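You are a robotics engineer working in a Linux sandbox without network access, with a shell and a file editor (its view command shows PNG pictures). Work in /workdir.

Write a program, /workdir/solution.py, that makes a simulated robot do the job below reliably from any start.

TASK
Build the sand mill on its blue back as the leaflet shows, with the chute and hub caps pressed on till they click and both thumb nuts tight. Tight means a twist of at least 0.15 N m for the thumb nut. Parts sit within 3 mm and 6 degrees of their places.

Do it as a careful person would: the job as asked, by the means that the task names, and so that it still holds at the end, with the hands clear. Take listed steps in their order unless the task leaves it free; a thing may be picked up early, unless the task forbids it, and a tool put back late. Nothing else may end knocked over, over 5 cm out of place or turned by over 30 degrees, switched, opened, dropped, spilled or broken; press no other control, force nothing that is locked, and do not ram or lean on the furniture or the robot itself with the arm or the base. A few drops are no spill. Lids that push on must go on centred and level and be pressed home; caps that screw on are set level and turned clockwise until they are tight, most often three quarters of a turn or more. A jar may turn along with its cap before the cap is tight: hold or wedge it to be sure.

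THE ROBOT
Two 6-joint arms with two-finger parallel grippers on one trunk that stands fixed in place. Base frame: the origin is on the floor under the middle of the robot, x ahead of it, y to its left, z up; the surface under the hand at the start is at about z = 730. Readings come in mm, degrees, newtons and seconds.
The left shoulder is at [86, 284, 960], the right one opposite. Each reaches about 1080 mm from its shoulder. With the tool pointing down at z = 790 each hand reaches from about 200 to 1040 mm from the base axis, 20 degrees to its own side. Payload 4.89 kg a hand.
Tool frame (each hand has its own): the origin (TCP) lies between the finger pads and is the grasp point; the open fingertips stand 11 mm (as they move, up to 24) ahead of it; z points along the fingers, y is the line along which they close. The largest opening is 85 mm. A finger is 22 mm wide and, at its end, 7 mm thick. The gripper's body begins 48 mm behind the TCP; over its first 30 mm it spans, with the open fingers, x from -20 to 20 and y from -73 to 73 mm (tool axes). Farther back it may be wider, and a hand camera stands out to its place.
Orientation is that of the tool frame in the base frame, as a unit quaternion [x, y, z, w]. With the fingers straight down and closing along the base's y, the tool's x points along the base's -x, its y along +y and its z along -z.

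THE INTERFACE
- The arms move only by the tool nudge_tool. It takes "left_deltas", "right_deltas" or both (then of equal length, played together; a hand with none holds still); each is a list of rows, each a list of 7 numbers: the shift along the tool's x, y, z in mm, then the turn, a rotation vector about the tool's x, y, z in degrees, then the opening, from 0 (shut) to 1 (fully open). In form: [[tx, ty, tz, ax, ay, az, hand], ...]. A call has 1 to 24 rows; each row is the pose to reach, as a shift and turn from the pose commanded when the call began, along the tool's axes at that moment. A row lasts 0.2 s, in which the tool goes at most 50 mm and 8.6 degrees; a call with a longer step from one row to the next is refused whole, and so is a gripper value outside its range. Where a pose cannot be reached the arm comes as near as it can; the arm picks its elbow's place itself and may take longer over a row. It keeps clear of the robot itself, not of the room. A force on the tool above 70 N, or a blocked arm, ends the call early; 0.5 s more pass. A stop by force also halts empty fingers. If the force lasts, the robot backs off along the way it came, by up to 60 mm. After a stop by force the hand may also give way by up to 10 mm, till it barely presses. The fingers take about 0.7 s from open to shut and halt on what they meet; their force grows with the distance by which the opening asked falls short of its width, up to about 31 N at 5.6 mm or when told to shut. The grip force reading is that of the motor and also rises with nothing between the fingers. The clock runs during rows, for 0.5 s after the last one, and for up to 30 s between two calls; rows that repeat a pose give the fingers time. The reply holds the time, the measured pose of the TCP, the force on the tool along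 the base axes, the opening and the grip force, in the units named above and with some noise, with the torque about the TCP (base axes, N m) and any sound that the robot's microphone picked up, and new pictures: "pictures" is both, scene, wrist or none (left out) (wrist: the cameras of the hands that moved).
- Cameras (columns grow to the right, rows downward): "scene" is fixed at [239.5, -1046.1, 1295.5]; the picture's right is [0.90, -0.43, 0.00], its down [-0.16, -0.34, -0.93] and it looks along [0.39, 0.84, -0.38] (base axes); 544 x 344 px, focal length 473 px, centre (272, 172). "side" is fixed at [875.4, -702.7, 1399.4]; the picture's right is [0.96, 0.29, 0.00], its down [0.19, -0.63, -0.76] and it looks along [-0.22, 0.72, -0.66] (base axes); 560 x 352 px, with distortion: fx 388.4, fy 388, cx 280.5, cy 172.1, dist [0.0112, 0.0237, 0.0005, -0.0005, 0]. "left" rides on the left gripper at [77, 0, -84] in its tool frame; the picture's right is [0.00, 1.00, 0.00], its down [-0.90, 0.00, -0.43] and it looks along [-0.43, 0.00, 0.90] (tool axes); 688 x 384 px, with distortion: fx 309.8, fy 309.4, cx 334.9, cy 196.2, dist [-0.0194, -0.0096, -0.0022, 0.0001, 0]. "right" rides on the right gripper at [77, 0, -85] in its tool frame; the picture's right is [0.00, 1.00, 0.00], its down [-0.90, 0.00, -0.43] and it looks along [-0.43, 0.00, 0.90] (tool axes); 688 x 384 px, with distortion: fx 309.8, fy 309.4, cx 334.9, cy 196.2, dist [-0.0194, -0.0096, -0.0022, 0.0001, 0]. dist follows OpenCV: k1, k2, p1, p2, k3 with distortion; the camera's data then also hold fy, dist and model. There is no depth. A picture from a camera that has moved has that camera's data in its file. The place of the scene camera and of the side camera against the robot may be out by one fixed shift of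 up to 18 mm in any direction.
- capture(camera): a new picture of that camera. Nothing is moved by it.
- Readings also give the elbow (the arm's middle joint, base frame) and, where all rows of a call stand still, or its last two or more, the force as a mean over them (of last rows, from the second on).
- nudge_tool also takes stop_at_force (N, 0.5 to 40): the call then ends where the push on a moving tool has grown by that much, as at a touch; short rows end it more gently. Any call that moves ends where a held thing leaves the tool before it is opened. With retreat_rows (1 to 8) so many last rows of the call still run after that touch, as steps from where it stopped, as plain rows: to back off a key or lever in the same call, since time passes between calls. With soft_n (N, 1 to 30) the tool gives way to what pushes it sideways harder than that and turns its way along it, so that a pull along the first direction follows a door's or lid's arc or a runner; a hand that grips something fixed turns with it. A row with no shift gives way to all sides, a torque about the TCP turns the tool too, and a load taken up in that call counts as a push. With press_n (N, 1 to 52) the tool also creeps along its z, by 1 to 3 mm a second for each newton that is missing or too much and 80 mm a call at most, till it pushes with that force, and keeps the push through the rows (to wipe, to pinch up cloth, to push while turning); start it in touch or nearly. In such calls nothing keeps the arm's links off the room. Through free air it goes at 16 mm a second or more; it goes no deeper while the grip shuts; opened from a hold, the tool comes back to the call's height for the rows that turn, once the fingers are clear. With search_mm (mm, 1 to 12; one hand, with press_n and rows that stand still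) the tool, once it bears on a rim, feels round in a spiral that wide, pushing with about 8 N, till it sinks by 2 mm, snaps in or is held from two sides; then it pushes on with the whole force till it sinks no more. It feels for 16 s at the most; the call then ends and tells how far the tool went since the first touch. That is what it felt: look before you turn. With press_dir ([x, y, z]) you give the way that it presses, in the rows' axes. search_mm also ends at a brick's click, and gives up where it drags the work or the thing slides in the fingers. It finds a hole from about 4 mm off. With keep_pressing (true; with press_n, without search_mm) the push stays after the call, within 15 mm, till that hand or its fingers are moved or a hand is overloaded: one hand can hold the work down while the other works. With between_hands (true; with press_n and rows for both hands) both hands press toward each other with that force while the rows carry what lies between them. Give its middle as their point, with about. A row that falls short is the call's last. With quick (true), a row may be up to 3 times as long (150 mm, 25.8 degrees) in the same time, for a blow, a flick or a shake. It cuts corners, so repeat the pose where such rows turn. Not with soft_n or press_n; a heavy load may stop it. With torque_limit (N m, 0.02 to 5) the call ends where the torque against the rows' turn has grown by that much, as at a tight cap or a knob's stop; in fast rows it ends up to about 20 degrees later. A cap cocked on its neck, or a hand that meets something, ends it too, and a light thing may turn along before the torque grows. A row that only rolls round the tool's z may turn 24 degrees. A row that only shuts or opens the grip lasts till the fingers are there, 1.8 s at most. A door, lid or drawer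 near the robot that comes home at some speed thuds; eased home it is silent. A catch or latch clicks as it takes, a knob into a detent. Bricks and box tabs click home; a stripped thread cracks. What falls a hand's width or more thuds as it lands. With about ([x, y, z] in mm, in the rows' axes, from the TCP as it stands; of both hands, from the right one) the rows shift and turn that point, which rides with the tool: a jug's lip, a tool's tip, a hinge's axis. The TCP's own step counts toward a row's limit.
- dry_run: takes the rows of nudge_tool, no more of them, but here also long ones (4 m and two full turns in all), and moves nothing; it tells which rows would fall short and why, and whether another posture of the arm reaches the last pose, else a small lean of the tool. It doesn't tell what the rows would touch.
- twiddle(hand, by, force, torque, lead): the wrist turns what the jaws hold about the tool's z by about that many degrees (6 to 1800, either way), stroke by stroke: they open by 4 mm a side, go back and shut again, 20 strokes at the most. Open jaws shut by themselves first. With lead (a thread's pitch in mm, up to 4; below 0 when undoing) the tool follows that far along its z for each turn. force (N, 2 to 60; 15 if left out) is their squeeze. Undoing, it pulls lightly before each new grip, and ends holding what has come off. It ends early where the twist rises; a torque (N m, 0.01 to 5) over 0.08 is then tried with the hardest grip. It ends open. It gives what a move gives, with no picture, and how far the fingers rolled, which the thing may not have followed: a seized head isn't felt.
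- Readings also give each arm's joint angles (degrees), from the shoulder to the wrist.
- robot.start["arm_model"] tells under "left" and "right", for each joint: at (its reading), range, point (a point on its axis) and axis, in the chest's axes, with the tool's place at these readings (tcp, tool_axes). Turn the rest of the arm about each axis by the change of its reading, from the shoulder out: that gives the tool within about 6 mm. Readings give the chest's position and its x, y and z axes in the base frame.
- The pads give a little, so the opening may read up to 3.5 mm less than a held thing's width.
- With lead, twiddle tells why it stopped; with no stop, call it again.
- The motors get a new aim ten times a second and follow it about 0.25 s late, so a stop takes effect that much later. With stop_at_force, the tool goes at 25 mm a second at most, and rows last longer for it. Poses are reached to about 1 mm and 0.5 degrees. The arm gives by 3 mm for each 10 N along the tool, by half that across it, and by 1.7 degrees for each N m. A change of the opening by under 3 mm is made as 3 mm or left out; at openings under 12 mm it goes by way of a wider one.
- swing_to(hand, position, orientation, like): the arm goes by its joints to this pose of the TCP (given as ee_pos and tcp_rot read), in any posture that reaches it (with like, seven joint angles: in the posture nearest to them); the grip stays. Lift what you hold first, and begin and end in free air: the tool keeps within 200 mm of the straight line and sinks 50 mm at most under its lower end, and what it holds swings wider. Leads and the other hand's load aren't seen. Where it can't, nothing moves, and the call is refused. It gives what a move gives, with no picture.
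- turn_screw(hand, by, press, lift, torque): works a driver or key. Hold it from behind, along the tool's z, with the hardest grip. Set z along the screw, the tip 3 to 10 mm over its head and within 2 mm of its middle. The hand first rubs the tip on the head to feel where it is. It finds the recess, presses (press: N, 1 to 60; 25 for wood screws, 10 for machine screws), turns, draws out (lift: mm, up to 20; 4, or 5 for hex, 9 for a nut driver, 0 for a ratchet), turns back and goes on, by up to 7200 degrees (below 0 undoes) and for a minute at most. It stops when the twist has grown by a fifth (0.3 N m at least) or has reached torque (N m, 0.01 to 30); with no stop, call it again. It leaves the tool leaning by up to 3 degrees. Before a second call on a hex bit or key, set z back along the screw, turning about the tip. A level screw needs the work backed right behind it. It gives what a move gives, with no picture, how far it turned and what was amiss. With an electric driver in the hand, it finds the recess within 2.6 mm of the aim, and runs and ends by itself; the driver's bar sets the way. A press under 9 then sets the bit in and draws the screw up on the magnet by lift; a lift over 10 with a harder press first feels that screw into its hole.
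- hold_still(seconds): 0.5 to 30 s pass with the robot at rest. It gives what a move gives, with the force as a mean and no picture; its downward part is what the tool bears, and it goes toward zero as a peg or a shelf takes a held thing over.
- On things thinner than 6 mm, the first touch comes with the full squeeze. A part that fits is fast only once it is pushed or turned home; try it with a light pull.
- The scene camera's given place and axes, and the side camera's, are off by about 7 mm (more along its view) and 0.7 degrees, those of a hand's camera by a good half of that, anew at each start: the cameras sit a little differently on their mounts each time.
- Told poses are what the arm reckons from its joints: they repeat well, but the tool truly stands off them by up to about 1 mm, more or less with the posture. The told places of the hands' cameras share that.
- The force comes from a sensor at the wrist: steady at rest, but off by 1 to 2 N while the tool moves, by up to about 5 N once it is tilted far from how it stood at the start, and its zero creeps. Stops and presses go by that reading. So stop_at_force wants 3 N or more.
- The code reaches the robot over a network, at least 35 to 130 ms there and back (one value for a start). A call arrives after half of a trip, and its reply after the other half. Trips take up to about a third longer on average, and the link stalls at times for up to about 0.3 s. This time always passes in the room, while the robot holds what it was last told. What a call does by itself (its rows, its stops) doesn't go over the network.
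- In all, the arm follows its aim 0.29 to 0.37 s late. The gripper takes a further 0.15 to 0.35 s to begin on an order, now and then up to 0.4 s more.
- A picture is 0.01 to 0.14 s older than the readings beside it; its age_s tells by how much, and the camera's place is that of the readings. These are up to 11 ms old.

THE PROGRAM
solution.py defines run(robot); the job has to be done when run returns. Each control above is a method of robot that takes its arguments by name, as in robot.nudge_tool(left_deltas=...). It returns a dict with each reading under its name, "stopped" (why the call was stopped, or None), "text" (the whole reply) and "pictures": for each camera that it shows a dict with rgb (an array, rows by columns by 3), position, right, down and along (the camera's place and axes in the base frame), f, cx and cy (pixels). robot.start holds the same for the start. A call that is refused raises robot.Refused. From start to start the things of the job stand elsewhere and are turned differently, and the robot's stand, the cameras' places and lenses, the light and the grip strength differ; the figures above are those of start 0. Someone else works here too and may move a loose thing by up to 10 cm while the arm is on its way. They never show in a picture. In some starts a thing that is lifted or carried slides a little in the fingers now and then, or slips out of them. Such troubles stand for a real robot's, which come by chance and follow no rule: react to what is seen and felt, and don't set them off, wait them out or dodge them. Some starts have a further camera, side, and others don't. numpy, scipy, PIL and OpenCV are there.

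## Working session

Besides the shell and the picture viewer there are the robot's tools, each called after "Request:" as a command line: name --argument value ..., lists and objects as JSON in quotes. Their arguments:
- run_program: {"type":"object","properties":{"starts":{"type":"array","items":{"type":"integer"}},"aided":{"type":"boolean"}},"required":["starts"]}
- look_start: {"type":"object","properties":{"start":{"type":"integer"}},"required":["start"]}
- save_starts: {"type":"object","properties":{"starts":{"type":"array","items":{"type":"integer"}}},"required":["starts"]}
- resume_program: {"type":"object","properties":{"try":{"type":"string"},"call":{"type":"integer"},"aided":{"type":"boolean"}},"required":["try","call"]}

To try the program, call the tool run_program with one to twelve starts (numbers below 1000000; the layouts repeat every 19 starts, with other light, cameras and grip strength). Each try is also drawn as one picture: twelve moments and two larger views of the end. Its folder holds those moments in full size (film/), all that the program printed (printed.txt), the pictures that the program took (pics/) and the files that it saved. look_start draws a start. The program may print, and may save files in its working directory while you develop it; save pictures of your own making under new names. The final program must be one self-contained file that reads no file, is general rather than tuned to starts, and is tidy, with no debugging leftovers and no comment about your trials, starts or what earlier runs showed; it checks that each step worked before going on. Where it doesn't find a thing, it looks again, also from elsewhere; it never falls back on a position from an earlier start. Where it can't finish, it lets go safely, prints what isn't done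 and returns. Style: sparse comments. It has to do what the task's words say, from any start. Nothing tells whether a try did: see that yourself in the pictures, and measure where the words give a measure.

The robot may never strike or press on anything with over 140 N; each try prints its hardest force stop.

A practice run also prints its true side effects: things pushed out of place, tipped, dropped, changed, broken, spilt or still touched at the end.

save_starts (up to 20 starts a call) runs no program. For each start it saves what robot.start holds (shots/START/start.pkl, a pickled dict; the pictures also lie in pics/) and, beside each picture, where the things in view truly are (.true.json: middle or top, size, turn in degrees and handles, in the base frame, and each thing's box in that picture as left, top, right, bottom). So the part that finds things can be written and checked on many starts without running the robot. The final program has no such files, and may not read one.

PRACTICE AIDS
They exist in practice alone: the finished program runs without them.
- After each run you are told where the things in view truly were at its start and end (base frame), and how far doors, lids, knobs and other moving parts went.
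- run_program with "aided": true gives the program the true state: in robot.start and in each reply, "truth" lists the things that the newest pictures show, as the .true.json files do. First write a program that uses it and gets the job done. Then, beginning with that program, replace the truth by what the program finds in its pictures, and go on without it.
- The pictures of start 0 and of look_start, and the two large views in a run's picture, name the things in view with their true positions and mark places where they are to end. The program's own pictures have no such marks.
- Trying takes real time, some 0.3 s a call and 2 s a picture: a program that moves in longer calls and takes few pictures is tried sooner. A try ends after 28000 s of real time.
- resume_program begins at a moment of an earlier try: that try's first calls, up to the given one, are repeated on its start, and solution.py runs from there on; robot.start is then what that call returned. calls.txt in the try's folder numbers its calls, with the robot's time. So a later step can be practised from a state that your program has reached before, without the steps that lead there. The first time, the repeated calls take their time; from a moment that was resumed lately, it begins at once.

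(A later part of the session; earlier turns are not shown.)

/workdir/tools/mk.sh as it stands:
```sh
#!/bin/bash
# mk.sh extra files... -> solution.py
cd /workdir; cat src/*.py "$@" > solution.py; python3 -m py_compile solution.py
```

```bash
cd /workdir && nproc && free -g | head -2 && tools/mk.sh tools/dev.py && grep -h "CASE\|PRINT\|rouble" runs/023_start8[5-8]/dev.txt | cut -c1-260 | head -70; cat /tmp/drop.py
```

```text
2
               total        used        free      shared  buff/cache   available
Mem:               3           0           3           0           0           3
[63 t124 r180] CASE ('cap', 'purple', 22, 25, [697.0, 138.0, 730.0], {'centre': [682.0, 184.0, 741.0], 'yaw': -41.0, 'tilt': 90})
[83 t161 r223] CASE ('axle', None, 28, 31, [705.0, 148.0, 730.0], {'centre': [732.0, 167.0, 733.0], 'yaw': 17.0, 'tilt': 90})
[103 t198 r268] CASE ('cap', 'purple', 34, 37, [761.0, 129.0, 730.0], {'centre': [766.0, 147.0, 736.0], 'yaw': -114.0, 'tilt': 0})
[123 t235 r307] CASE ('axle', None, 40, 43, [722.0, 130.0, 730.0], {'centre': [729.0, 156.0, 733.0], 'yaw': -158.0, 'tilt': 90})
[143 t279 r364] CASE ('cap', 'purple', 46, 49, [739.0, 209.0, 730.0], {'centre': [728.0, 253.0, 740.0], 'yaw': -17.0, 'tilt': 0})
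[163 t316 r404] CASE ('axle', None, 52, 55, [736.0, 182.0, 730.0], {'centre': [769.0, 214.0, 733.0], 'yaw': -144.0, 'tilt': 90})
[184 t358 r449] CASE ('chute', 'pink', 58, 61, [691.0, -151.0, 730.0], {'centre': [705.0, -203.0, 750.0], 'yaw': -125.0, 'tilt': 90})
[188 t368 r460] trouble the right arm was stopped: stopped in row 13 (right hand): the force on the tool changed by as much as was asked; the commanded pose now lies on the row's line, as far along as the tool got
[212 t410 r507] CASE ('bar', 'white', 65, 68, [741.0, -53.0, 730.0], {'centre': [727.0, -86.0, 749.0], 'yaw': -30.0, 'tilt': 4})
[216 t421 r518] trouble the right arm was stopped: stopped in row 13 (right hand): the force on the tool changed by as much as was asked; the commanded pose now lies on the row's line, as far along as the tool got
[240 t464 r569] CASE ('wheel', 'red', 72, 75, [804.0, 209.0, 730.0], {'centre': [816.0, 175.0, 754.0], 'yaw': -166.0, 'tilt': 98})
[260 t502 r613] CASE ('wheel', 'yellow', 78, 81, [774.0, 125.0, 730.0], {'centre': [783.0, 142.0, 754.0], 'yaw': 59.0, 'tilt': 98})
[280 t542 r661] CASE ('wheel', 'green', 84, 87, [777.0, 265.0, 730.0], {'centre': [774.0, 303.0, 749.0], 'yaw': -113.0, 'tilt': 0})
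[301 t585 r718] CASE ('hopper', 'orange', 90, 93, [738.0, -78.0, 730.0], {'centre': [746.0, -163.0, 760.0], 'yaw': -18.0, 'tilt': 90})
[321 t621 r766] CASE ('foot', 'teal', 96, 99, [789.0, -145.0, 730.0], {'centre': [787.0, -138.0, 744.0], 'yaw': -24.0, 'tilt': 90})
[325 t630 r773] PRINT END 0 left; t 630 real 773
[67 t122 r180] CASE ('cap', 'purple', 24, 27, [814.0, 104.0, 730.0], {'centre': [789.0, 43.0, 741.0], 'yaw': 159.0, 'tilt': 0})
[87 t157 r222] CASE ('axle', None, 30, 33, [762.0, 66.0, 730.0], {'centre': [746.0, 68.0, 738.0], 'yaw': -156.0, 'tilt': 79})
[107 t190 r260] CASE ('cap', 'purple', 36, 39, [749.0, 7.0, 730.0], {'centre': [726.0, 59.0, 740.0], 'yaw': -107.0, 'tilt': 155})
[127 t226 r302] CASE ('axle', None, 42, 45, [696.0, 194.0, 730.0], {'centre': [734.0, 204.0, 737.0], 'yaw': 50.0, 'tilt': 90})
[147 t261 r347] CASE ('cap', 'purple', 48, 51, [729.0, 2.0, 730.0], {'centre': [731.0, 4.0, 741.0], 'yaw': 34.0, 'tilt': 0})
[167 t297 r390] CASE ('axle', None, 54, 57, [704.0, 175.0, 730.0], {'centre': [713.0, 164.0, 737.0], 'yaw': -158.0, 'tilt': 90})
[188 t335 r432] CASE ('chute', 'pink', 60, 63, [743.0, -132.0, 730.0], {'centre': [686.0, -155.0, 741.0], 'yaw': -41.0, 'tilt': 90})
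[208 t372 r474] CASE ('nut', 'yellow', 66, 69, [736.0, -95.0, 730.0], {'centre': [731.0, -117.0, 742.0], 'yaw': -67.0, 'tilt': 0})
[228 t406 r512] CASE ('bar', 'white', 72, 75, [779.0, -119.0, 730.0], {'centre': [761.0, -155.0, 746.0], 'yaw': -65.0, 'tilt': 7})
[248 t441 r550] CASE ('nut', 'yellow', 78, 81, [699.0, -111.0, 730.0], {'centre': [707.0, -149.0, 737.0], 'yaw': 122.0, 'tilt': 180})
[269 t482 r596] CASE ('wheel', 'red', 84, 87, [809.0, 92.0, 730.0], {'centre': [810.0, 107.0, 748.0], 'yaw': 117.0, 'tilt': 7})
[289 t518 r642] CASE ('wheel', 'yellow', 90, 93, [802.0, 171.0, 730.0], {'centre': [816.0, 225.0, 749.0], 'yaw': -77.0, 'tilt': 0})
[309 t553 r688] CASE ('wheel', 'green', 96, 99, [753.0, -24.0, 730.0], {'centre': [763.0, 1.0, 756.0], 'yaw': 159.0, 'tilt': 16})
[330 t594 r741] CASE ('hopper', 'orange', 102, 105, [819.0, -105.0, 730.0], {'centre': [845.0, -142.0, 760.0], 'yaw': -68.0, 'tilt': 13})
[350 t627 r783] CASE ('foot', 'teal', 108, 111, [740.0, -210.0, 730.0], {'centre': [766.0, -202.0, 749.0], 'yaw': -53.0, 'tilt': 90})
[354 t635 r789] PRINT END 0 left; t 635 real 789
[38 t80 r134] trouble the cap was not gripped
[62 t118 r177] CASE ('axle', None, 21, 24, [745.0, -1.0, 730.0], {'centre': [757.0, -6.0, 738.0], 'yaw': -178.0, 'tilt': 90})
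[82 t155 r221] CASE ('cap', 'purple', 27, 30, [740.0, -5.0, 730.0], {'centre': [789.0, 60.0, 736.0], 'yaw': -64.0, 'tilt': 180})
[102 t190 r263] CASE ('axle', None, 33, 36, [705.0, 160.0, 730.0], {'centre': [671.0, 176.0, 737.0], 'yaw': 161.0, 'tilt': 90})
[130 t244 r327] CASE ('cap', 'purple', 42, 45, [699.0, 90.0, 730.0], {'centre': [702.0, 98.0, 739.0], 'yaw': 41.0, 'tilt': 21})
[150 t281 r373] CASE ('axle', None, 48, 51, [676.0, 276.0, 730.0], {'centre': [722.0, 323.0, 737.0], 'yaw': -151.0, 'tilt': 90})
[171 t319 r416] CASE ('chute', 'pink', 54, 57, [780.0, -144.0, 730.0], {'centre': [766.0, -155.0, 747.0], 'yaw': -117.0, 'tilt': 0})
[191 t355 r456] CASE ('nut', 'yellow', 60, 63, [800.0, -123.0, 730.0], {'centre': [798.0, -126.0, 742.0], 'yaw': 50.0, 'tilt': 180})
[211 t392 r494] CASE ('bar', 'white', 66, 69, [729.0, -158.0, 730.0], {'centre': [762.0, -173.0, 748.0], 'yaw': -103.0, 'tilt': 13})
[231 t430 r535] CASE ('nut', 'yellow', 72, 75, [678.0, -161.0, 730.0], {'centre': [651.0, -172.0, 740.0], 'yaw': 168.0, 'tilt': 35})
[252 t472 r581] CASE ('wheel', 'yellow', 78, 81, [759.0, 193.0, 730.0], {'centre': [760.0, 213.0, 749.0], 'yaw': 114.0, 'tilt': 0})
[272 t511 r626] CASE ('wheel', 'green', 84, 87, [711.0, 167.0, 730.0], {'centre': [684.0, 209.0, 757.0], 'yaw': 87.0, 'tilt': 22})
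[293 t552 r678] CASE ('hopper', 'orange', 90, 93, [903.0, -274.0, 730.0], {'centre': [930.0, -284.0, 758.0], 'yaw': -90.0, 'tilt': 20})
[314 t593 r731] CASE ('foot', 'teal', 96, 99, [740.0, -249.0, 730.0], {'centre': [724.0, -284.0, 750.0], 'yaw': -97.0, 'tilt': 75})
[318 t601 r738] PRINT END 0 left; t 601 real 738
[79 t153 r216] CASE ('cap', 'purple', 25, 28, [817.0, 142.0, 730.0], {'centre': [840.0, 159.0, 736.0], 'yaw': -153.0, 'tilt': 0})
[99 t190 r258] CASE ('axle', None, 31, 34, [770.0, 209.0, 730.0], {'centre': [772.0, 208.0, 736.0], 'yaw': -150.0, 'tilt': 82})
[120 t231 r303] CASE ('cap', 'purple', 37, 40, [805.0, 306.0, 730.0], {'centre': [811.0, 338.0, 740.0], 'yaw': 24.0, 'tilt': 0})
[140 t266 r345] CASE ('axle', None, 43, 46, [754.0, 88.0, 730.0], {'centre': [748.0, 87.0, 738.0], 'yaw': 159.0, 'tilt': 90})
[160 t306 r398] CASE ('cap', 'purple', 49, 52, [797.0, 38.0, 730.0], {'centre': [741.0, -20.0, 741.0], 'yaw': -101.0, 'tilt': 180})
[180 t342 r437] CASE ('axle', None, 55, 58, [782.0, 108.0, 730.0], {'centre': [783.0, 120.0, 738.0], 'yaw': -176.0, 'tilt': 90})
[201 t383 r482] CASE ('chute', 'pink', 61, 64, [766.0, -75.0, 730.0], {'centre': [743.0, -113.0, 741.0], 'yaw': -145.0, 'tilt': 90})
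[221 t421 r523] CASE ('nut', 'yellow', 67, 70, [746.0, -118.0, 730.0], {'centre': [735.0, -173.0, 741.0], 'yaw': 50.0, 'tilt': 180})
[241 t459 r568] CASE ('bar', 'white', 73, 76, [855.0, -68.0, 730.0], {'centre': [842.0, -86.0, 750.0], 'yaw': 59.0, 'tilt': 1})
[261 t495 r614] CASE ('nut', 'yellow', 79, 82, [783.0, -129.0, 730.0], {'centre': [818.0, -194.0, 741.0], 'yaw': 128.0, 'tilt': 0})
[282 t536 r666] CASE ('wheel', 'red', 85, 88, [791.0, 133.0, 730.0], {'centre': [800.0, 94.0, 759.0], 'yaw': 159.0, 'tilt': 98})
[302 t573 r716] CASE ('wheel', 'yellow', 91, 94, [884.0, 334.0, 730.0], {'centre': [896.0, 358.0, 751.0], 'yaw': -4.0, 'tilt': 4})
[322 t610 r763] CASE ('wheel', 'green', 97, 100, [797.0, 73.0, 730.0], {'centre': [787.0, 51.0, 750.0], 'yaw': -71.0, 'tilt': 0})
[343 t653 r816] CASE ('hopper', 'orange', 103, 106, [848.0, -66.0, 730.0], {'centre': [849.0, -115.0, 770.0], 'yaw': -79.0, 'tilt': 27})
[363 t688 r853] CASE ('foot', 'teal', 109, 112, [838.0, -192.0, 730.0], {'centre': [831.0, -229.0, 755.0], 'yaw': -80.0, 'tilt': 89})
[367 t696 r861] PRINT END 0 left; t 696 real 861

def build(self):
    rng=np.random.default_rng(int(abs(self.arms[0].chain.tool[0,3])*10)+int(self.back.pose[0,3]))
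    order=[12,0,13,1,14,2,3,10,9,11,4,5,6,7,8]; done=[]; seen=[]
    for i in order:
        kind,colour,seat=STEPS[i]
        try:
            parts=lambda:[t for t in self.bench.supply(kind,colour) if t in first]
            if not done: first=list(self.bench.things)
            if not parts(): continue
            self.search=lambda wanted:None
            arm,_,goal=self.take(parts,lambda:spun(self.back.pose@seat,kind)); done.append(i)
            part=arm.held; self.travel(arm,arm.aim); way=[overhead(p,arm.load) for p in arm.line(arm.aim,overhead(goal@inv(part.pose),arm.load))]
            k=int(rng.integers(0,max(1,min(len(way)-1,8)))); way+=way[-1:]*3
            rows=[[*map(float,untwist(inv(arm.aim)@p)),0. if j<k else 1.] for j,p in enumerate(way[:22])]
            r=self.link.call('nudge_tool',**{arm.hand+'_deltas':rows}); arm.order=1.; arm.track(way[:22][-1],True); arm.held=None; self.bench.forget(part)
            spot=way[min(k+1,len(way)-1)][:3,3].copy(); spot[2]=TABLE; say('DROP',kind,colour,spot.round(),r.get('heard'))
            self.view(arm,spot,330); name={'cap':'hub cap','wheel':f'{colour} paddle'}.get(kind,kind)
            c=[t for t in self.link.reply['truth'] if name in t['name'] and 'centre' in t and not any(b.kind in(kind,'stand') and norm(b.centre[:2]-t['centre'][:2])<6 for b in self.bench.things) and not any(norm(np.subtract(t['centre'],o))<3 for o in seen)]
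            if not c: continue
            t=min(c,key=lambda t:norm(t['centre']-spot)); seen.append(t['centre']); n0=DEV['n']
            for h,l in ((0,10),(110,0),(-110,0)): self.view(arm,np.array([*t['centre'][:2],TABLE+15])+rng.normal(0,5,3),190,h,l)
            say('CASE',repr((kind,colour,n0,DEV['n'],spot.round().tolist(),{k:t.get(k) for k in('centre','yaw','tilt')})))
        except Trouble as t: say('trouble',t); self.recover(True)
    self.todo=[]
Job.build=build
```

Request:
run_program --starts '[78,98,89,90]' --aided true

```text
start 78: the program ran to its end; ended at 498 s after 313 calls; force stops 0; side effects: none; picture: runs/024_start78/film.png
truly, at the start (base frame, mm): sand mill back middle [741.0, 20.0, 762.0], turned 40.0 degrees; cross bar middle [810.0, -195.0, 748.0], turned -95.0 degrees; steel axle middle [666.0, 395.0, 760.0], turned -86.0 degrees; red paddle wheel middle [847.0, 258.0, 749.0], turned -86.0 degrees; steel axle middle [669.0, 345.0, 760.0], turned -86.0 degrees; yellow paddle wheel middle [860.0, 425.0, 749.0], turned 69.0 degrees; steel axle middle [673.0, 295.0, 760.0], turned -86.0 degrees; green paddle wheel middle [758.0, 366.0, 749.0], turned 168.0 degrees; sand hopper middle [880.0, -324.0, 754.0], turned -95.0 degrees; mill foot middle [810.0, -314.0, 754.0], turned -95.0 degrees; hub cap middle [720.0, 436.0, 740.0], turned -113.0 degrees; hub cap middle [706.0, 277.0, 740.0], turned -139.0 degrees; hub cap middle [683.0, 236.0, 740.0], turned -86.0 degrees; sand chute middle [744.0, -345.0, 751.0], turned -95.0 degrees; thumb nut middle [755.0, -279.0, 741.0], turned -128.0 degrees; thumb nut middle [700.0, -330.0, 741.0], turned -95.0 degrees
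truly, at the end (base frame, mm): sand mill back middle [740.0, 22.0, 762.0], turned 40.0 degrees; cross bar middle [810.0, -195.0, 748.0], turned -95.0 degrees; steel axle middle [738.0, 2.0, 761.0], turned -125.0 degrees; red paddle wheel middle [847.0, 258.0, 749.0], turned -86.0 degrees; steel axle middle [806.0, 166.0, 733.0], turned 70.0 degrees; yellow paddle wheel middle [860.0, 425.0, 749.0], turned 69.0 degrees; steel axle middle [723.0, 58.0, 761.0], turned -105.0 degrees; green paddle wheel middle [758.0, 366.0, 749.0], turned 168.0 degrees; sand hopper middle [880.0, -324.0, 754.0], turned -95.0 degrees; mill foot middle [810.0, -314.0, 754.0], turned -95.0 degrees; hub cap middle [720.0, 436.0, 740.0], turned -113.0 degrees; hub cap middle [706.0, 277.0, 740.0], turned -139.0 degrees; hub cap middle [683.0, 236.0, 740.0], turned -86.0 degrees; sand chute middle [744.0, -345.0, 751.0], turned -95.0 degrees; thumb nut middle [755.0, -279.0, 741.0], turned -128.0 degrees; thumb nut middle [700.0, -330.0, 741.0], turned -95.0 degrees
Trying again: the axle slipped out of the hand.
Trying again: the part was not found.
Trying again: the part was not found.
Trying again: the part was not found.
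Trying again: the part was not found.
Trying again: the part was not found.
Gave up: the part was not found. Not done: axle, chute, wheel, wheel, wheel, hopper, foot, bar, nut, nut, cap,
END 13 left; t 498 real 692

start 98: the program ran to its end; ended at 998 s after 550 calls; force stops 0; side effects: none; picture: runs/024_start98/film.png
truly, at the start (base frame, mm): sand mill back middle [592.0, 550.0, 762.0], turned 148.0 degrees; cross bar middle [762.0, 333.0, 748.0], turned -39.0 degrees; steel axle middle [270.0, 682.0, 760.0], turned -45.0 degrees; red paddle wheel middle [517.0, 691.0, 749.0], turned -43.0 degrees; steel axle middle [305.0, 646.0, 760.0], turned -45.0 degrees; yellow paddle wheel middle [382.0, 829.0, 749.0], turned 83.0 degrees; steel axle middle [341.0, 611.0, 760.0], turned -45.0 degrees; green paddle wheel middle [456.0, 752.0, 749.0], turned -87.0 degrees; sand hopper middle [902.0, 334.0, 754.0], turned -22.0 degrees; mill foot middle [861.0, 267.0, 754.0], turned -39.0 degrees; hub cap middle [397.0, 714.0, 740.0], turned 58.0 degrees; hub cap middle [492.0, 651.0, 740.0], turned 179.0 degrees; hub cap middle [402.0, 554.0, 740.0], turned 81.0 degrees; sand chute middle [850.0, 194.0, 751.0], turned -39.0 degrees; thumb nut middle [615.0, 359.0, 737.0], turned 114.0 degrees; thumb nut middle [813.0, 166.0, 741.0], turned -39.0 degrees
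truly, at the end (base frame, mm): sand mill back middle [553.0, 450.0, 762.0], turned 73.0 degrees; cross bar middle [559.0, 438.0, 782.0], turned 73.0 degrees; red paddle wheel middle [520.0, 473.0, 758.0], turned -167.0 degrees; yellow paddle wheel middle [563.0, 432.0, 758.0], turned 13.0 degrees; green paddle wheel middle [620.0, 442.0, 758.0], turned -107.0 degrees; sand hopper middle [460.0, 479.0, 755.0], turned 73.0 degrees; mill foot middle [658.0, 418.0, 755.0], turned 73.0 degrees; hub cap middle [521.0, 472.0, 788.0], turned 20.0 degrees; hub cap middle [563.0, 432.0, 788.0], turned -159.0 degrees; hub cap middle [620.0, 442.0, 788.0], turned 117.0 degrees; sand chute middle [509.0, 429.0, 752.0], turned 73.0 degrees; thumb nut middle [645.0, 389.0, 789.0], turned -46.0 degrees; thumb nut middle [460.0, 446.0, 789.0], turned -93.0 degrees; wheel tray middle [390.0, 696.0, 738.0], turned -45.0 degrees
END 0 left; t 998 real 2119

start 89: the program ran to its end; ended at 863 s after 550 calls; force stops 0; side effects: none; picture: runs/024_start89/film.png
truly, at the start (base frame, mm): sand mill back middle [950.0, -38.0, 762.0], turned -7.0 degrees; cross bar middle [868.0, -241.0, 748.0], turned -90.0 degrees; steel axle middle [796.0, 343.0, 760.0], turned -94.0 degrees; red paddle wheel middle [959.0, 198.0, 749.0], turned -88.0 degrees; steel axle middle [793.0, 293.0, 760.0], turned -94.0 degrees; yellow paddle wheel middle [955.0, 289.0, 749.0], turned 160.0 degrees; steel axle middle [789.0, 243.0, 760.0], turned -94.0 degrees; green paddle wheel middle [864.0, 262.0, 749.0], turned 22.0 degrees; sand hopper middle [924.0, -481.0, 750.0], turned -169.0 degrees; mill foot middle [878.0, -360.0, 754.0], turned -90.0 degrees; hub cap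 middle [809.0, 374.0, 740.0], turned 164.0 degrees; hub cap middle [796.0, 186.0, 740.0], turned -97.0 degrees; hub cap middle [894.0, 145.0, 740.0], turned 78.0 degrees; sand chute middle [815.0, -397.0, 751.0], turned -90.0 degrees; thumb nut middle [770.0, -326.0, 741.0], turned -90.0 degrees; thumb nut middle [770.0, -386.0, 741.0], turned -90.0 degrees
truly, at the end (base frame, mm): sand mill back middle [809.0, -303.0, 779.0], turned 131.0 degrees; cross bar middle [823.0, -305.0, 798.0], turned 131.0 degrees; steel axle middle [773.0, -319.0, 780.0], turned 5.0 degrees; red paddle wheel middle [773.0, -320.0, 777.0], turned -8.0 degrees; steel axle middle [851.0, -250.0, 776.0], turned -2.0 degrees; yellow paddle wheel middle [830.0, -305.0, 775.0], turned -168.0 degrees; steel axle middle [829.0, -304.0, 778.0], turned 11.0 degrees; green paddle wheel middle [852.0, -250.0, 773.0], turned 101.0 degrees; sand hopper middle [735.0, -367.0, 777.0], turned 131.0 degrees; mill foot middle [892.0, -231.0, 769.0], turned 131.0 degrees; hub cap middle [809.0, 374.0, 740.0], turned 164.0 degrees; hub cap middle [796.0, 186.0, 740.0], turned -97.0 degrees; hub cap middle [894.0, 145.0, 740.0], turned 78.0 degrees; sand chute middle [804.0, -351.0, 770.0], turned 131.0 degrees; thumb nut middle [770.0, -327.0, 742.0], turned -90.0 degrees; thumb nut middle [765.0, -384.0, 815.0], turned -111.0 degrees
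Trying again: the axle did not go onto its seat.
Trying again: the blue back is not to be seen.
Trying again: the blue back is not to be seen.
Trying again: the part was not found.
Trying again: the part was not found.
Trying again: the part was not found.
Gave up: the part was not found. Not done: nut, nut, cap, cap, cap.
END 5 left; t 863 real 1455

start 90: the program ran to its end; ended at 1084 s after 579 calls; force stops 0; side effects: none; picture: runs/024_start90/film.png
truly, at the start (base frame, mm): sand mill back middle [806.0, -37.0, 762.0], turned 109.0 degrees; cross bar middle [820.0, -242.0, 748.0], turned -92.0 degrees; steel axle middle [750.0, 336.0, 760.0], turned -91.0 degrees; red paddle wheel middle [919.0, 184.0, 749.0], turned -91.0 degrees; steel axle middle [750.0, 286.0, 760.0], turned -91.0 degrees; yellow paddle wheel middle [855.0, 347.0, 749.0], turned 108.0 degrees; steel axle middle [749.0, 236.0, 760.0], turned -91.0 degrees; green paddle wheel middle [929.0, 317.0, 749.0], turned 2.0 degrees; sand hopper middle [908.0, -399.0, 754.0], turned 23.0 degrees; mill foot middle [826.0, -361.0, 754.0], turned -92.0 degrees; hub cap middle [755.0, 374.0, 740.0], turned -73.0 degrees; hub cap middle [843.0, 145.0, 740.0], turned -145.0 degrees; hub cap middle [794.0, 198.0, 740.0], turned -3.0 degrees; sand chute middle [761.0, -396.0, 751.0], turned -92.0 degrees; thumb nut middle [719.0, -323.0, 741.0], turned -92.0 degrees; thumb nut middle [717.0, -383.0, 741.0], turned -92.0 degrees
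truly, at the end (base frame, mm): sand mill back middle [722.0, -25.0, 762.0], turned 168.0 degrees; cross bar middle [734.0, -19.0, 782.0], turned 168.0 degrees; steel axle middle [724.0, 43.0, 761.0], turned -116.0 degrees; red paddle wheel middle [703.0, -59.0, 758.0], turned -51.0 degrees; steel axle middle [739.0, -14.0, 761.0], turned -101.0 degrees; yellow paddle wheel middle [739.0, -13.0, 758.0], turned 109.0 degrees; steel axle middle [703.0, -60.0, 761.0], turned -117.0 degrees; green paddle wheel middle [724.0, 43.0, 758.0], turned -11.0 degrees; sand hopper middle [703.0, -120.0, 755.0], turned 169.0 degrees; mill foot middle [745.0, 82.0, 755.0], turned 168.0 degrees; hub cap middle [739.0, -15.0, 788.0], turned 108.0 degrees; hub cap middle [724.0, 41.0, 788.0], turned -171.0 degrees; hub cap middle [703.0, -60.0, 788.0], turned -31.0 degrees; sand chute middle [748.0, -66.0, 752.0], turned 167.0 degrees; thumb nut middle [735.0, -117.0, 789.0], turned 162.0 degrees; thumb nut middle [774.0, 73.0, 789.0], turned -115.0 degrees
Trying again: the cap was not gripped.
Trying again: the cap was not gripped.
END 0 left; t 1084 real 2235
```

```bash
cd /workdir && grep -n "~true\|PRINT\|STEP\|!" runs/024_start89/dev.txt | cut -c1-200 | sed -n 1,90p
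```

```text
23:[48 t100 r155]    ~true p21 sand mill back [757.0, -14.0, 762.0] yaw 4.0 tilt 0 [730.0, 794.0]
25:[48 t100 r155] STEP 0 axle None
47:[72 t134 r210]   ~true p28 sand mill back [755.0, -13.0, 762.0] yaw 5.0 tilt 0 [730.0, 794.0]
60:[84 t144 r228]   ~true p32 sand mill back [752.0, -11.0, 762.0] yaw 6.0 tilt 0 [730.0, 794.0]
70:[93 t151 r241]   ~true p35 sand mill back [750.0, -9.0, 762.0] yaw 6.0 tilt 0 [730.0, 794.0]
77:[99 t156 r251]   ~true p37 sand mill back [748.0, -10.0, 762.0] yaw 7.0 tilt 0 [730.0, 794.0]
90:[109 t164 r268]   ~true p41 sand mill back [746.0, -9.0, 762.0] yaw 8.0 tilt 0 [730.0, 794.0]
94:[112 t166 r273]   ~true p42 sand mill back [744.0, -7.0, 762.0] yaw 8.0 tilt 0 [730.0, 794.0]
98:[113 t168 r275] PRINT Trying again: the axle did not go onto its seat.
100:[117 t172 r281] STEP 0 axle None
113:[134 t198 r320]    ~true p46 steel axle [749.0, 32.0, 761.0] yaw -116.0 tilt 0 [735.0, 787.0]
117:[134 t198 r320] STEP 1 axle None
137:[156 t232 r370]    ~true p52 steel axle [731.0, -22.0, 761.0] yaw -111.0 tilt 0 [735.0, 787.0]
141:[156 t232 r370] STEP 2 axle None
161:[178 t266 r420]    ~true p58 steel axle [764.0, -70.0, 761.0] yaw -126.0 tilt 0 [735.0, 787.0]
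165:[178 t266 r420] STEP 3 chute pink
185:[198 t301 r474] ! heard: snap
189:[204 t309 r485]    ~true p64 sand mill back [742.0, -6.0, 762.0] yaw 8.0 tilt 0 [730.0, 794.0]
190:[204 t309 r485]    ~true p64 sand chute [705.0, 25.0, 752.0] yaw 8.0 tilt 0 [735.0, 769.0]
194:[204 t309 r485] STEP 4 wheel red
214:[227 t348 r541]    ~true p70 red paddle wheel [749.0, 34.0, 758.0] yaw -122.0 tilt 0 [743.0, 773.0]
218:[227 t348 r541] STEP 5 wheel yellow
241:[251 t384 r593]    ~true p77 yellow paddle wheel [731.0, -22.0, 758.0] yaw 68.0 tilt 0 [743.0, 773.0]
245:[251 t384 r593] STEP 6 wheel green
265:[273 t417 r641]    ~true p83 green paddle wheel [764.0, -69.0, 758.0] yaw -22.0 tilt 0 [743.0, 773.0]
269:[273 t417 r641] STEP 7 hopper orange
289:[296 t458 r697]    ~true p89 sand hopper [729.0, 91.0, 755.0] yaw 8.0 tilt 0 [735.0, 776.0]
293:[296 t458 r698] STEP 8 foot teal
315:[319 t496 r749]    ~true p95 mill foot [758.0, -114.0, 755.0] yaw 9.0 tilt 0 [735.0, 776.0]
319:[319 t496 r749] STEP 9 bar white
342:[344 t532 r806]    ~true p102 cross bar [734.0, -15.0, 781.0] yaw 8.0 tilt 4 [773.0, 790.0]
346:[344 t532 r806] STEP 10 nut yellow
361:[361 t559 r848]   ~true p107 sand mill back [742.0, -4.0, 765.0] yaw 8.0 tilt 1 [730.0, 799.0]
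362:[361 t559 r848]   ~true p107 cross bar [734.0, -15.0, 784.0] yaw 9.0 tilt 5 [773.0, 794.0]
363:[361 t559 r848]   ~true p107 steel axle [748.0, 35.0, 764.0] yaw -116.0 tilt 1 [738.0, 790.0]
364:[361 t559 r848]   ~true p107 red paddle wheel [748.0, 35.0, 761.0] yaw -122.0 tilt 1 [745.0, 776.0]
365:[361 t559 r848]   ~true p107 steel axle [763.0, -68.0, 762.0] yaw -127.0 tilt 1 [736.0, 789.0]
366:[361 t559 r848]   ~true p107 yellow paddle wheel [730.0, -21.0, 761.0] yaw 68.0 tilt 1 [745.0, 776.0]
367:[361 t559 r848]   ~true p107 steel axle [730.0, -20.0, 764.0] yaw -111.0 tilt 1 [738.0, 790.0]
368:[361 t559 r848]   ~true p107 sand hopper [728.0, 92.0, 759.0] yaw 8.0 tilt 1 [738.0, 781.0]
369:[361 t559 r848]   ~true p107 mill foot [758.0, -113.0, 757.0] yaw 9.0 tilt 1 [735.0, 778.0]
370:[361 t559 r848]   ~true p107 sand chute [704.0, 26.0, 756.0] yaw 8.0 tilt 1 [738.0, 773.0]
374:[364 t562 r865]   ~true p108 sand mill back [740.0, -3.0, 769.0] yaw 9.0 tilt 3 [730.0, 808.0]
375:[364 t562 r865]   ~true p108 cross bar [733.0, -14.0, 788.0] yaw 9.0 tilt 6 [774.0, 802.0]
376:[364 t562 r865]   ~true p108 steel axle [746.0, 36.0, 769.0] yaw -116.0 tilt 4 [743.0, 796.0]
377:[364 t562 r865]   ~true p108 red paddle wheel [746.0, 36.0, 766.0] yaw -122.0 tilt 3 [750.0, 783.0]
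378:[364 t562 r865]   ~true p108 steel axle [762.0, -67.0, 765.0] yaw -126.0 tilt 5 [739.0, 791.0]
379:[364 t562 r865]   ~true p108 yellow paddle wheel [728.0, -19.0, 765.0] yaw 68.0 tilt 3 [748.0, 782.0]
380:[364 t562 r865]   ~true p108 steel axle [729.0, -20.0, 768.0] yaw -111.0 tilt 5 [742.0, 794.0]
381:[364 t562 r865]   ~true p108 green paddle wheel [761.0, -67.0, 762.0] yaw -22.0 tilt 3 [745.0, 779.0]
382:[364 t562 r865]   ~true p108 sand hopper [726.0, 93.0, 767.0] yaw 8.0 tilt 3 [744.0, 790.0]
383:[364 t562 r865]   ~true p108 mill foot [756.0, -111.0, 758.0] yaw 9.0 tilt 3 [735.0, 780.0]
384:[364 t562 r865]   ~true p108 sand chute [702.0, 28.0, 762.0] yaw 8.0 tilt 3 [744.0, 780.0]
389:[367 t566 r881]   ~true p109 sand mill back [738.0, -1.0, 779.0] yaw 9.0 tilt 8 [730.0, 828.0]
390:[367 t566 r881]   ~true p109 cross bar [732.0, -13.0, 798.0] yaw 9.0 tilt 11 [775.0, 820.0]
391:[367 t566 r881]   ~true p109 steel axle [745.0, 37.0, 781.0] yaw -117.0 tilt 9 [755.0, 807.0]
392:[367 t566 r881]   ~true p109 red paddle wheel [744.0, 38.0, 778.0] yaw -122.0 tilt 8 [759.0, 797.0]
393:[367 t566 r882]   ~true p109 steel axle [760.0, -65.0, 770.0] yaw -127.0 tilt 9 [744.0, 796.0]
394:[367 t566 r882]   ~true p109 yellow paddle wheel [726.0, -17.0, 775.0] yaw 68.0 tilt 8 [755.0, 794.0]
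395:[367 t566 r882]   ~true p109 steel axle [727.0, -18.0, 778.0] yaw -111.0 tilt 9 [751.0, 804.0]
396:[367 t566 r882]   ~true p109 green paddle wheel [759.0, -65.0, 767.0] yaw -22.0 tilt 8 [748.0, 787.0]
397:[367 t566 r882]   ~true p109 sand hopper [724.0, 95.0, 783.0] yaw 8.0 tilt 8 [756.0, 809.0]
398:[367 t566 r882]   ~true p109 mill foot [753.0, -109.0, 761.0] yaw 9.0 tilt 8 [735.0, 787.0]
399:[367 t566 r882]   ~true p109 sand chute [700.0, 30.0, 776.0] yaw 8.0 tilt 8 [756.0, 795.0]
403:[369 t569 r901]   ~true p110 sand mill back [778.0, -16.0, 814.0] yaw 86.0 tilt 24 [730.0, 897.0]
404:[369 t569 r901]   ~true p110 cross bar [793.0, -21.0, 830.0] yaw 88.0 tilt 27 [778.0, 882.0]
405:[369 t569 r901]   ~true p110 steel axle [744.0, 2.0, 822.0] yaw -43.0 tilt 27 [797.0, 847.0]
406:[369 t569 r901]   ~true p110 red paddle wheel [743.0, 1.0, 819.0] yaw -48.0 tilt 25 [793.0, 846.0]
407:[369 t569 r901]   ~true p110 steel axle [841.0, -13.0, 787.0] yaw -52.0 tilt 27 [763.0, 812.0]
408:[369 t569 r901]   ~true p110 yellow paddle wheel [790.0, -31.0, 808.0] yaw 142.0 tilt 25 [780.0, 836.0]
409:[369 t569 r901]   ~true p110 steel axle [791.0, -31.0, 811.0] yaw -38.0 tilt 27 [786.0, 836.0]
410:[369 t569 r901]   ~true p110 green paddle wheel [840.0, -14.0, 785.0] yaw 56.0 tilt 25 [757.0, 813.0]
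411:[369 t569 r901]   ~true p110 sand hopper [685.0, -3.0, 840.0] yaw 86.0 tilt 24 [804.0, 876.0]
412:[369 t569 r901]   ~true p110 mill foot [878.0, -32.0, 771.0] yaw 87.0 tilt 24 [735.0, 807.0]
413:[369 t569 r901]   ~true p110 sand chute [739.0, -44.0, 825.0] yaw 86.0 tilt 24 [801.0, 848.0]
417:[371 t572 r912]   ~true p111 sand mill back [704.0, -27.0, 881.0] yaw 108.0 tilt 46 [763.0, 998.0]
418:[371 t572 r912]   ~true p111 cross bar [726.0, -27.0, 889.0] yaw 111.0 tilt 47 [802.0, 977.0]
419:[371 t572 r912]   ~true p111 steel axle [673.0, -18.0, 902.0] yaw -32.0 tilt 49 [882.0, 922.0]
420:[371 t572 r912]   ~true p111 red paddle wheel [672.0, -19.0, 900.0] yaw -37.0 tilt 48 [863.0, 936.0]
421:[371 t572 r912]   ~true p111 steel axle [749.0, -11.0, 831.0] yaw -40.0 tilt 49 [811.0, 852.0]
422:[371 t572 r912]   ~true p111 yellow paddle wheel [717.0, -39.0, 870.0] yaw 151.0 tilt 48 [833.0, 908.0]
423:[371 t572 r912]   ~true p111 steel axle [719.0, -38.0, 873.0] yaw -28.0 tilt 49 [852.0, 893.0]
424:[371 t572 r912]   ~true p111 green paddle wheel [747.0, -12.0, 829.0] yaw 83.0 tilt 46 [793.0, 866.0]
425:[371 t572 r912]   ~true p111 sand hopper [630.0, -35.0, 942.0] yaw 108.0 tilt 46 [902.0, 981.0]
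426:[371 t572 r912]   ~true p111 mill foot [780.0, -21.0, 801.0] yaw 108.0 tilt 46 [767.0, 835.0]
427:[371 t572 r912]   ~true p111 sand chute [682.0, -63.0, 905.0] yaw 107.0 tilt 46 [880.0, 931.0]
431:[373 t576 r932]   ~true p112 sand mill back [745.0, -8.0, 834.0] yaw 164.0 tilt 36 [730.0, 939.0]
432:[373 t576 r932]   ~true p112 cross bar [756.0, 9.0, 846.0] yaw 166.0 tilt 38 [773.0, 920.0]
433:[373 t576 r932]   ~true p112 steel axle [720.0, -33.0, 851.0] yaw 30.0 tilt 39 [828.0, 874.0]
434:[373 t576 r932]   ~true p112 red paddle wheel [720.0, -35.0, 849.0] yaw 25.0 tilt 38 [815.0, 882.0]
```

View /workdir/runs/024_start89/film.png

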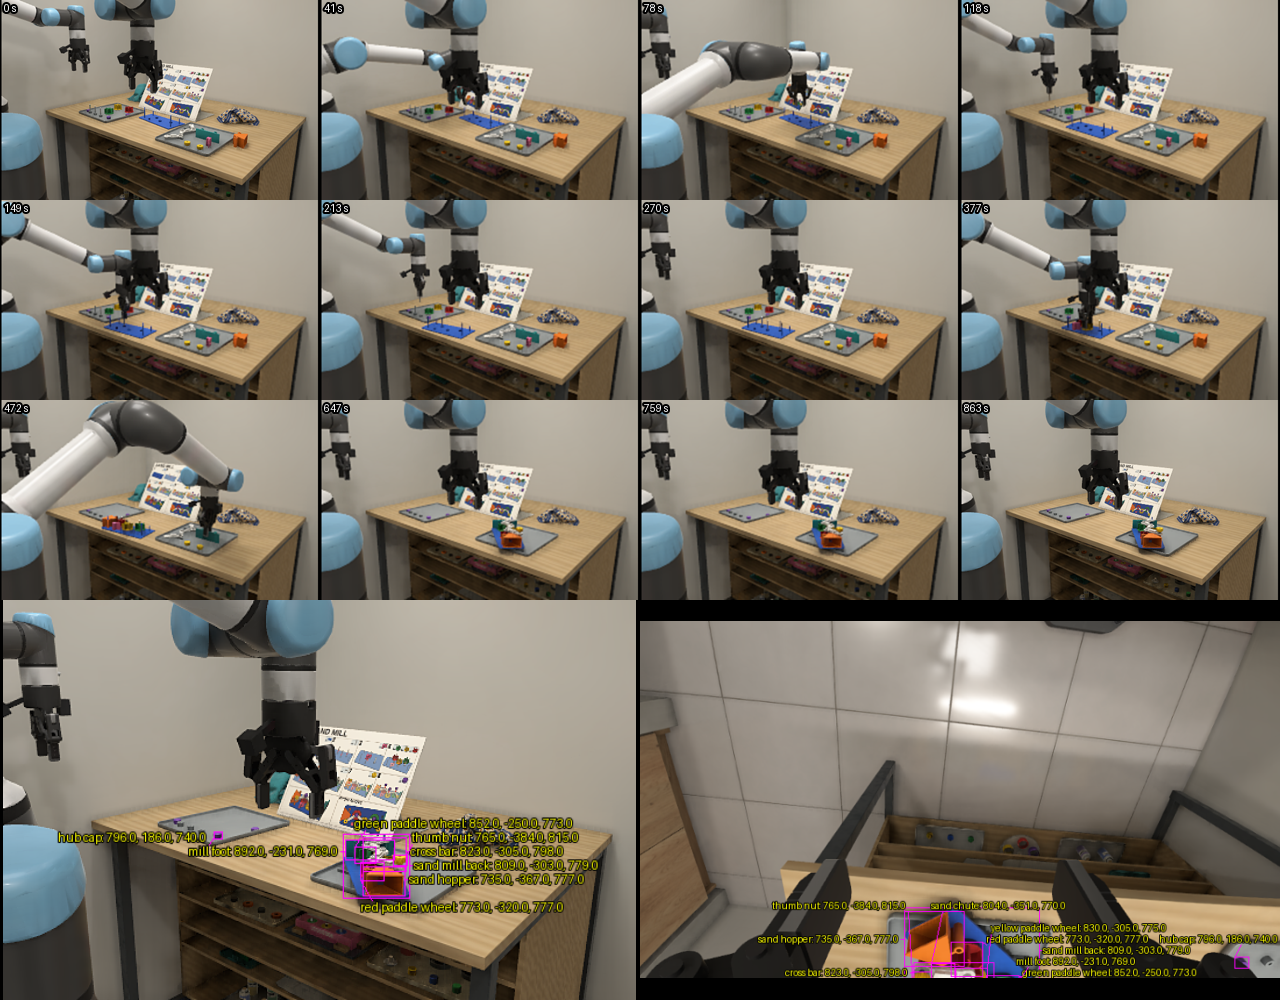

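```bash
cd /workdir && grep -v "~true" runs/024_start89/dev.txt | sed -n '/STEP 10/,/PRINT/p' | cut -c1-220 | head -50; sed -n '/^355 /,/^366 /p' runs/024_start89/calls_dev.txt | cut -c1-330
```

```text
[344 t532 r806] STEP 10 nut yellow
[344 t532 r806]  plan r nut 1.2 lean 0 head -3/-75 0.3s
[344 t532 r806] inspect r nut[ 770.7 -386.6  734.     0.1] [ 770.7 -386.6  761.4   -2.4]
[346 t536 r811]   fit shows p103 nut [-0.5  0.9  0.   0.   0.   0. ] s0.53 l0.79 
[346 t536 r811]  = True
[346 t536 r811]  plan r nut 1.2 lean 0 head -3/-75 0.1s
[346 t536 r811] reach_for r nut[ 770.2 -385.7  734.     0.1] [ 770.2 -385.7  761.4   -1.2] 38
[349 t542 r817]   fit shows p104 nut [ 0.4 -0.1  0.   0.   0.   0. ] s0.55 l0.78 
[350 t544 r819]  = True
[355 t552 r832]   ~inhand p105 thumb nut [ 0.3  0.3 17.5] tilt 0 believed [ 0.   0.  19.9] 0
[355 t552 r832]  held p105 [-0.7 -0.1 -0.8  0.1 -0.1 -0. ] s0.64/131 l0.79 w26.4
[355 t552 r832]  fit fit_back p105 back [ 0.1 -0.5  0.   0.   0.   0.1] s0.83/370 chute s0.98/109 hopper s0.85/268 foot s0.93/60 bar s0.87/168 axle s0.00/1 axle s0.00/0 axle s0.00/0
[358 t556 r839]   ~inhand p106 thumb nut [ 0.6 -0.2 18.1] tilt 0 believed [-0.7 -0.1 19.1] 0
[358 t556 r839]  held p106 [ 0.   0.1 -0.1 -0.1 -0.   0. ] s0.50/131 l0.79 w26.4
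[358 t556 r839]  fit line_up p106 back [-0.1  0.3  0.   0.   0.  -0.1] s0.72/309 chute s0.90/82 hopper s0.83/266 foot s0.93/54 bar s0.85/224 axle s0.17/7 axle s0.00/0 axle s0.00/0
[361 t559 r848]   ~inhand p107 thumb nut [ 0.3 -0.1 18. ] tilt 1 believed [-0.7 -0.  19. ] 0
[361 t559 r849]  held p107 [ 0.  -0.1 -0.1  0.1  0.9  0. ] s0.56/131 l0.78 w26.4
[361 t559 r849]  fit line_up p107 back [0.1 0.1 0.  0.  0.  0. ] s0.54/288 chute s0.80/74 hopper s0.65/265 foot s0.96/46 bar s0.70/252 axle s0.00/0 axle s0.00/0 axle s0.00/0
[364 t562 r865]   ~inhand p108 thumb nut [-0.1 -0.1 18.7] tilt 3 believed [-0.7 -0.2 18.9] 0
[364 t562 r865]  held p108 [-0.   0.  -0.1 -0.1  2.8  0. ] s0.57/131 l0.79 w26.4
[364 t562 r865]  fit line_up p108 back [-1.1  0.3  0.   0.   0.  -0.1] s0.57/318 chute s0.64/89 hopper s0.39/274 foot s0.90/59 bar s0.44/219 axle s0.00/0 axle s0.00/0 axle s0.00/0
[364 t562 r866]  fit fit_back p108 back [-0.9  0.3  0.   0.   0.  -0.3] s0.50/322 chute s0.57/87 hopper s0.34/272 foot s0.83/59 bar s0.43/219 axle s0.00/0 axle s0.00/0 axle s0.00/0
[367 t566 r882]   ~inhand p109 thumb nut [-0.3  0.3 18.4] tilt 8 believed [-0.7 -0.1 18.8] 0
[367 t566 r882]  held p109 [-0.1  0.  -0.2 -0.2  7.2  0.1] s0.67/131 l0.82 w26.4
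[367 t566 r882]  fit fit_back p109 back [-1.2  0.4  0.   0.   0.  -0.1] s0.38/355 chute s0.29/125 hopper s0.33/287 foot s0.37/70 bar s0.23/133 axle s0.00/12 axle s0.00/0 axle s0.00/0
[369 t569 r901]   ~inhand p110 thumb nut [-0.6  0.2 18.5] tilt 24 believed [-0.8 -0.1 18.5] 11
[369 t569 r901]  fit fit_back p110 back [ 1.2  0.9  0.   0.   0.  -1. ] s0.08/388 chute s0.07/200 hopper s0.19/190 foot s0.01/363 bar s0.18/840 axle s0.00/0 axle s0.00/0 axle s0.00/0
[369 t569 r902]  fit fit_back p110 back [-0.  -0.4  0.   0.   0.  -0. ] s0.90/360 chute s0.10/214 hopper s0.07/346 foot s0.09/64 bar s0.32/272 axle s0.00/0 axle s0.00/0 axle s0.00/0
[371 t572 r912]   ~inhand p111 thumb nut [-1.3  0.2 18.5] tilt 46 believed [-0.8 -0.1 18.5] 11
[371 t572 r913]  fit fit_back p111 back [ 0.9 -1.6  0.   0.   0.  -0.7] s0.09/403 chute s0.06/222 hopper s0.20/183 foot s0.02/354 bar s0.12/917 axle s0.00/0 axle s0.00/0 axle s0.00/12
[371 t572 r914]  fit fit_back p111 back [-0.  -0.7  0.   0.   0.   0. ] s0.72/489 chute s0.14/223 hopper s0.11/312 foot s0.11/304 bar s0.07/1094 axle s0.00/12 axle s0.00/0 axle s0.08/12
[373 t576 r932]   ~inhand p112 thumb nut [-0.5  0.1 18.7] tilt 36 believed [-0.8 -0.1 18.5] 10
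[373 t576 r933]  fit fit_back p112 back [1.2 2.2 0.  0.  0.  1.5] s0.10/372 chute s0.43/79 hopper s0.23/98 foot s0.01/333 bar s0.15/645 axle s0.00/0 axle s0.00/0 axle s0.00/12
[373 t576 r934]  fit fit_back p112 back [ 0.1 -1.5  0.   0.   0.  -0. ] s0.59/498 chute s0.00/0 hopper s0.23/86 foot s0.08/342 bar s0.17/514 axle s0.00/0 axle s0.00/0 axle s0.00/0
[375 t581 r960]   ~inhand p113 thumb nut [-0.6 -0.4 18.3] tilt 38 believed [-0.8 -0.1 18.5] 11
[375 t581 r960]  fit fit_back p113 back [ 2.5 -1.5  0.   0.   0.   1.4] s0.06/391 chute s0.26/217 hopper s0.15/267 foot s0.04/188 bar s0.13/719 axle s0.00/0 axle s0.00/0 axle s0.00/0
[375 t581 r960] PRINT Trying again: the blue back is not to be seen.
[378 t585 r974] STEP 10 nut yellow
[380 t587 r984]   ~inhand p114 thumb nut [-0.8 -0.2 18.1] tilt 7 believed [-0.8 -0.1 18.5] 0
[380 t587 r985]  held p114 [-0.3  0.2 -0.6  0.3  6.3 -0.2] s0.64/131 l0.65 w26.0
[380 t587 r985]  fit fit_back p114 back [-0.9 -2.3  0.   0.   0.   0.1] s0.09/344 chute s0.14/160 hopper s0.16/296 foot s0.07/83 bar s0.22/128 axle s0.00/0 axle s0.00/0 axle s0.00/0
[382 t591 r1005]   ~inhand p115 thumb nut [-0.3 -0.6 18.5] tilt 24 believed [-1.1  0.1 17.9] 17
[382 t591 r1005]  fit fit_back p115 back [-2.3 -0.3  0.   0.   0.   1. ] s0.04/389 chute s0.08/216 hopper s0.13/234 foot s0.01/390 bar s0.15/866 axle s0.00/0 axle s0.00/0 axle s0.00/0
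[384 t593 r1015]   ~inhand p116 thumb nut [ 0.1  0.2 17.7] tilt 37 believed [-1.1  0.1 17.9] 17
[384 t593 r1015]  fit fit_back p116 back [-2.2  2.   0.   0.   0.   1.4] s0.07/401 chute s0.15/222 hopper s0.09/205 foot s0.12/354 bar s0.13/927 axle s0.00/0 axle s0.00/0 axle s0.00/1
[386 t596 r1034]   ~inhand p117 thumb nut [-0.8  0.2 17.6] tilt 37 believed [-1.1  0.1 17.9] 17
[386 t596 r1035]  fit fit_back p117 back [1.3 2.6 0.  0.  0.  0.8] s0.06/377 chute s0.28/74 hopper s0.20/96 foot s0.01/337 bar s0.15/656 axle s0.00/0 axle s0.00/0 axle s0.00/12
[386 t596 r1035]  fit fit_back p117 back [ 0.1 -3.1  0.   0.   0.  -0. ] s0.57/548 chute s0.00/0 hopper s0.16/80 foot s0.12/338 bar s0.22/631 axle s0.00/0 axle s0.00/0 axle s0.00/0
[388 t602 r1066]   ~inhand p118 thumb nut [-0.6  0.3 18.3] tilt 37 believed [-1.1  0.1 17.9] 17
[388 t602 r1066]  fit fit_back p118 back [ 2.9 -3.   0.   0.   0.   0.5] s0.10/389 chute s0.35/217 hopper s0.10/267 foot s0.04/192 bar s0.12/737 axle s0.00/0 axle s0.00/0 axle s0.00/0
```

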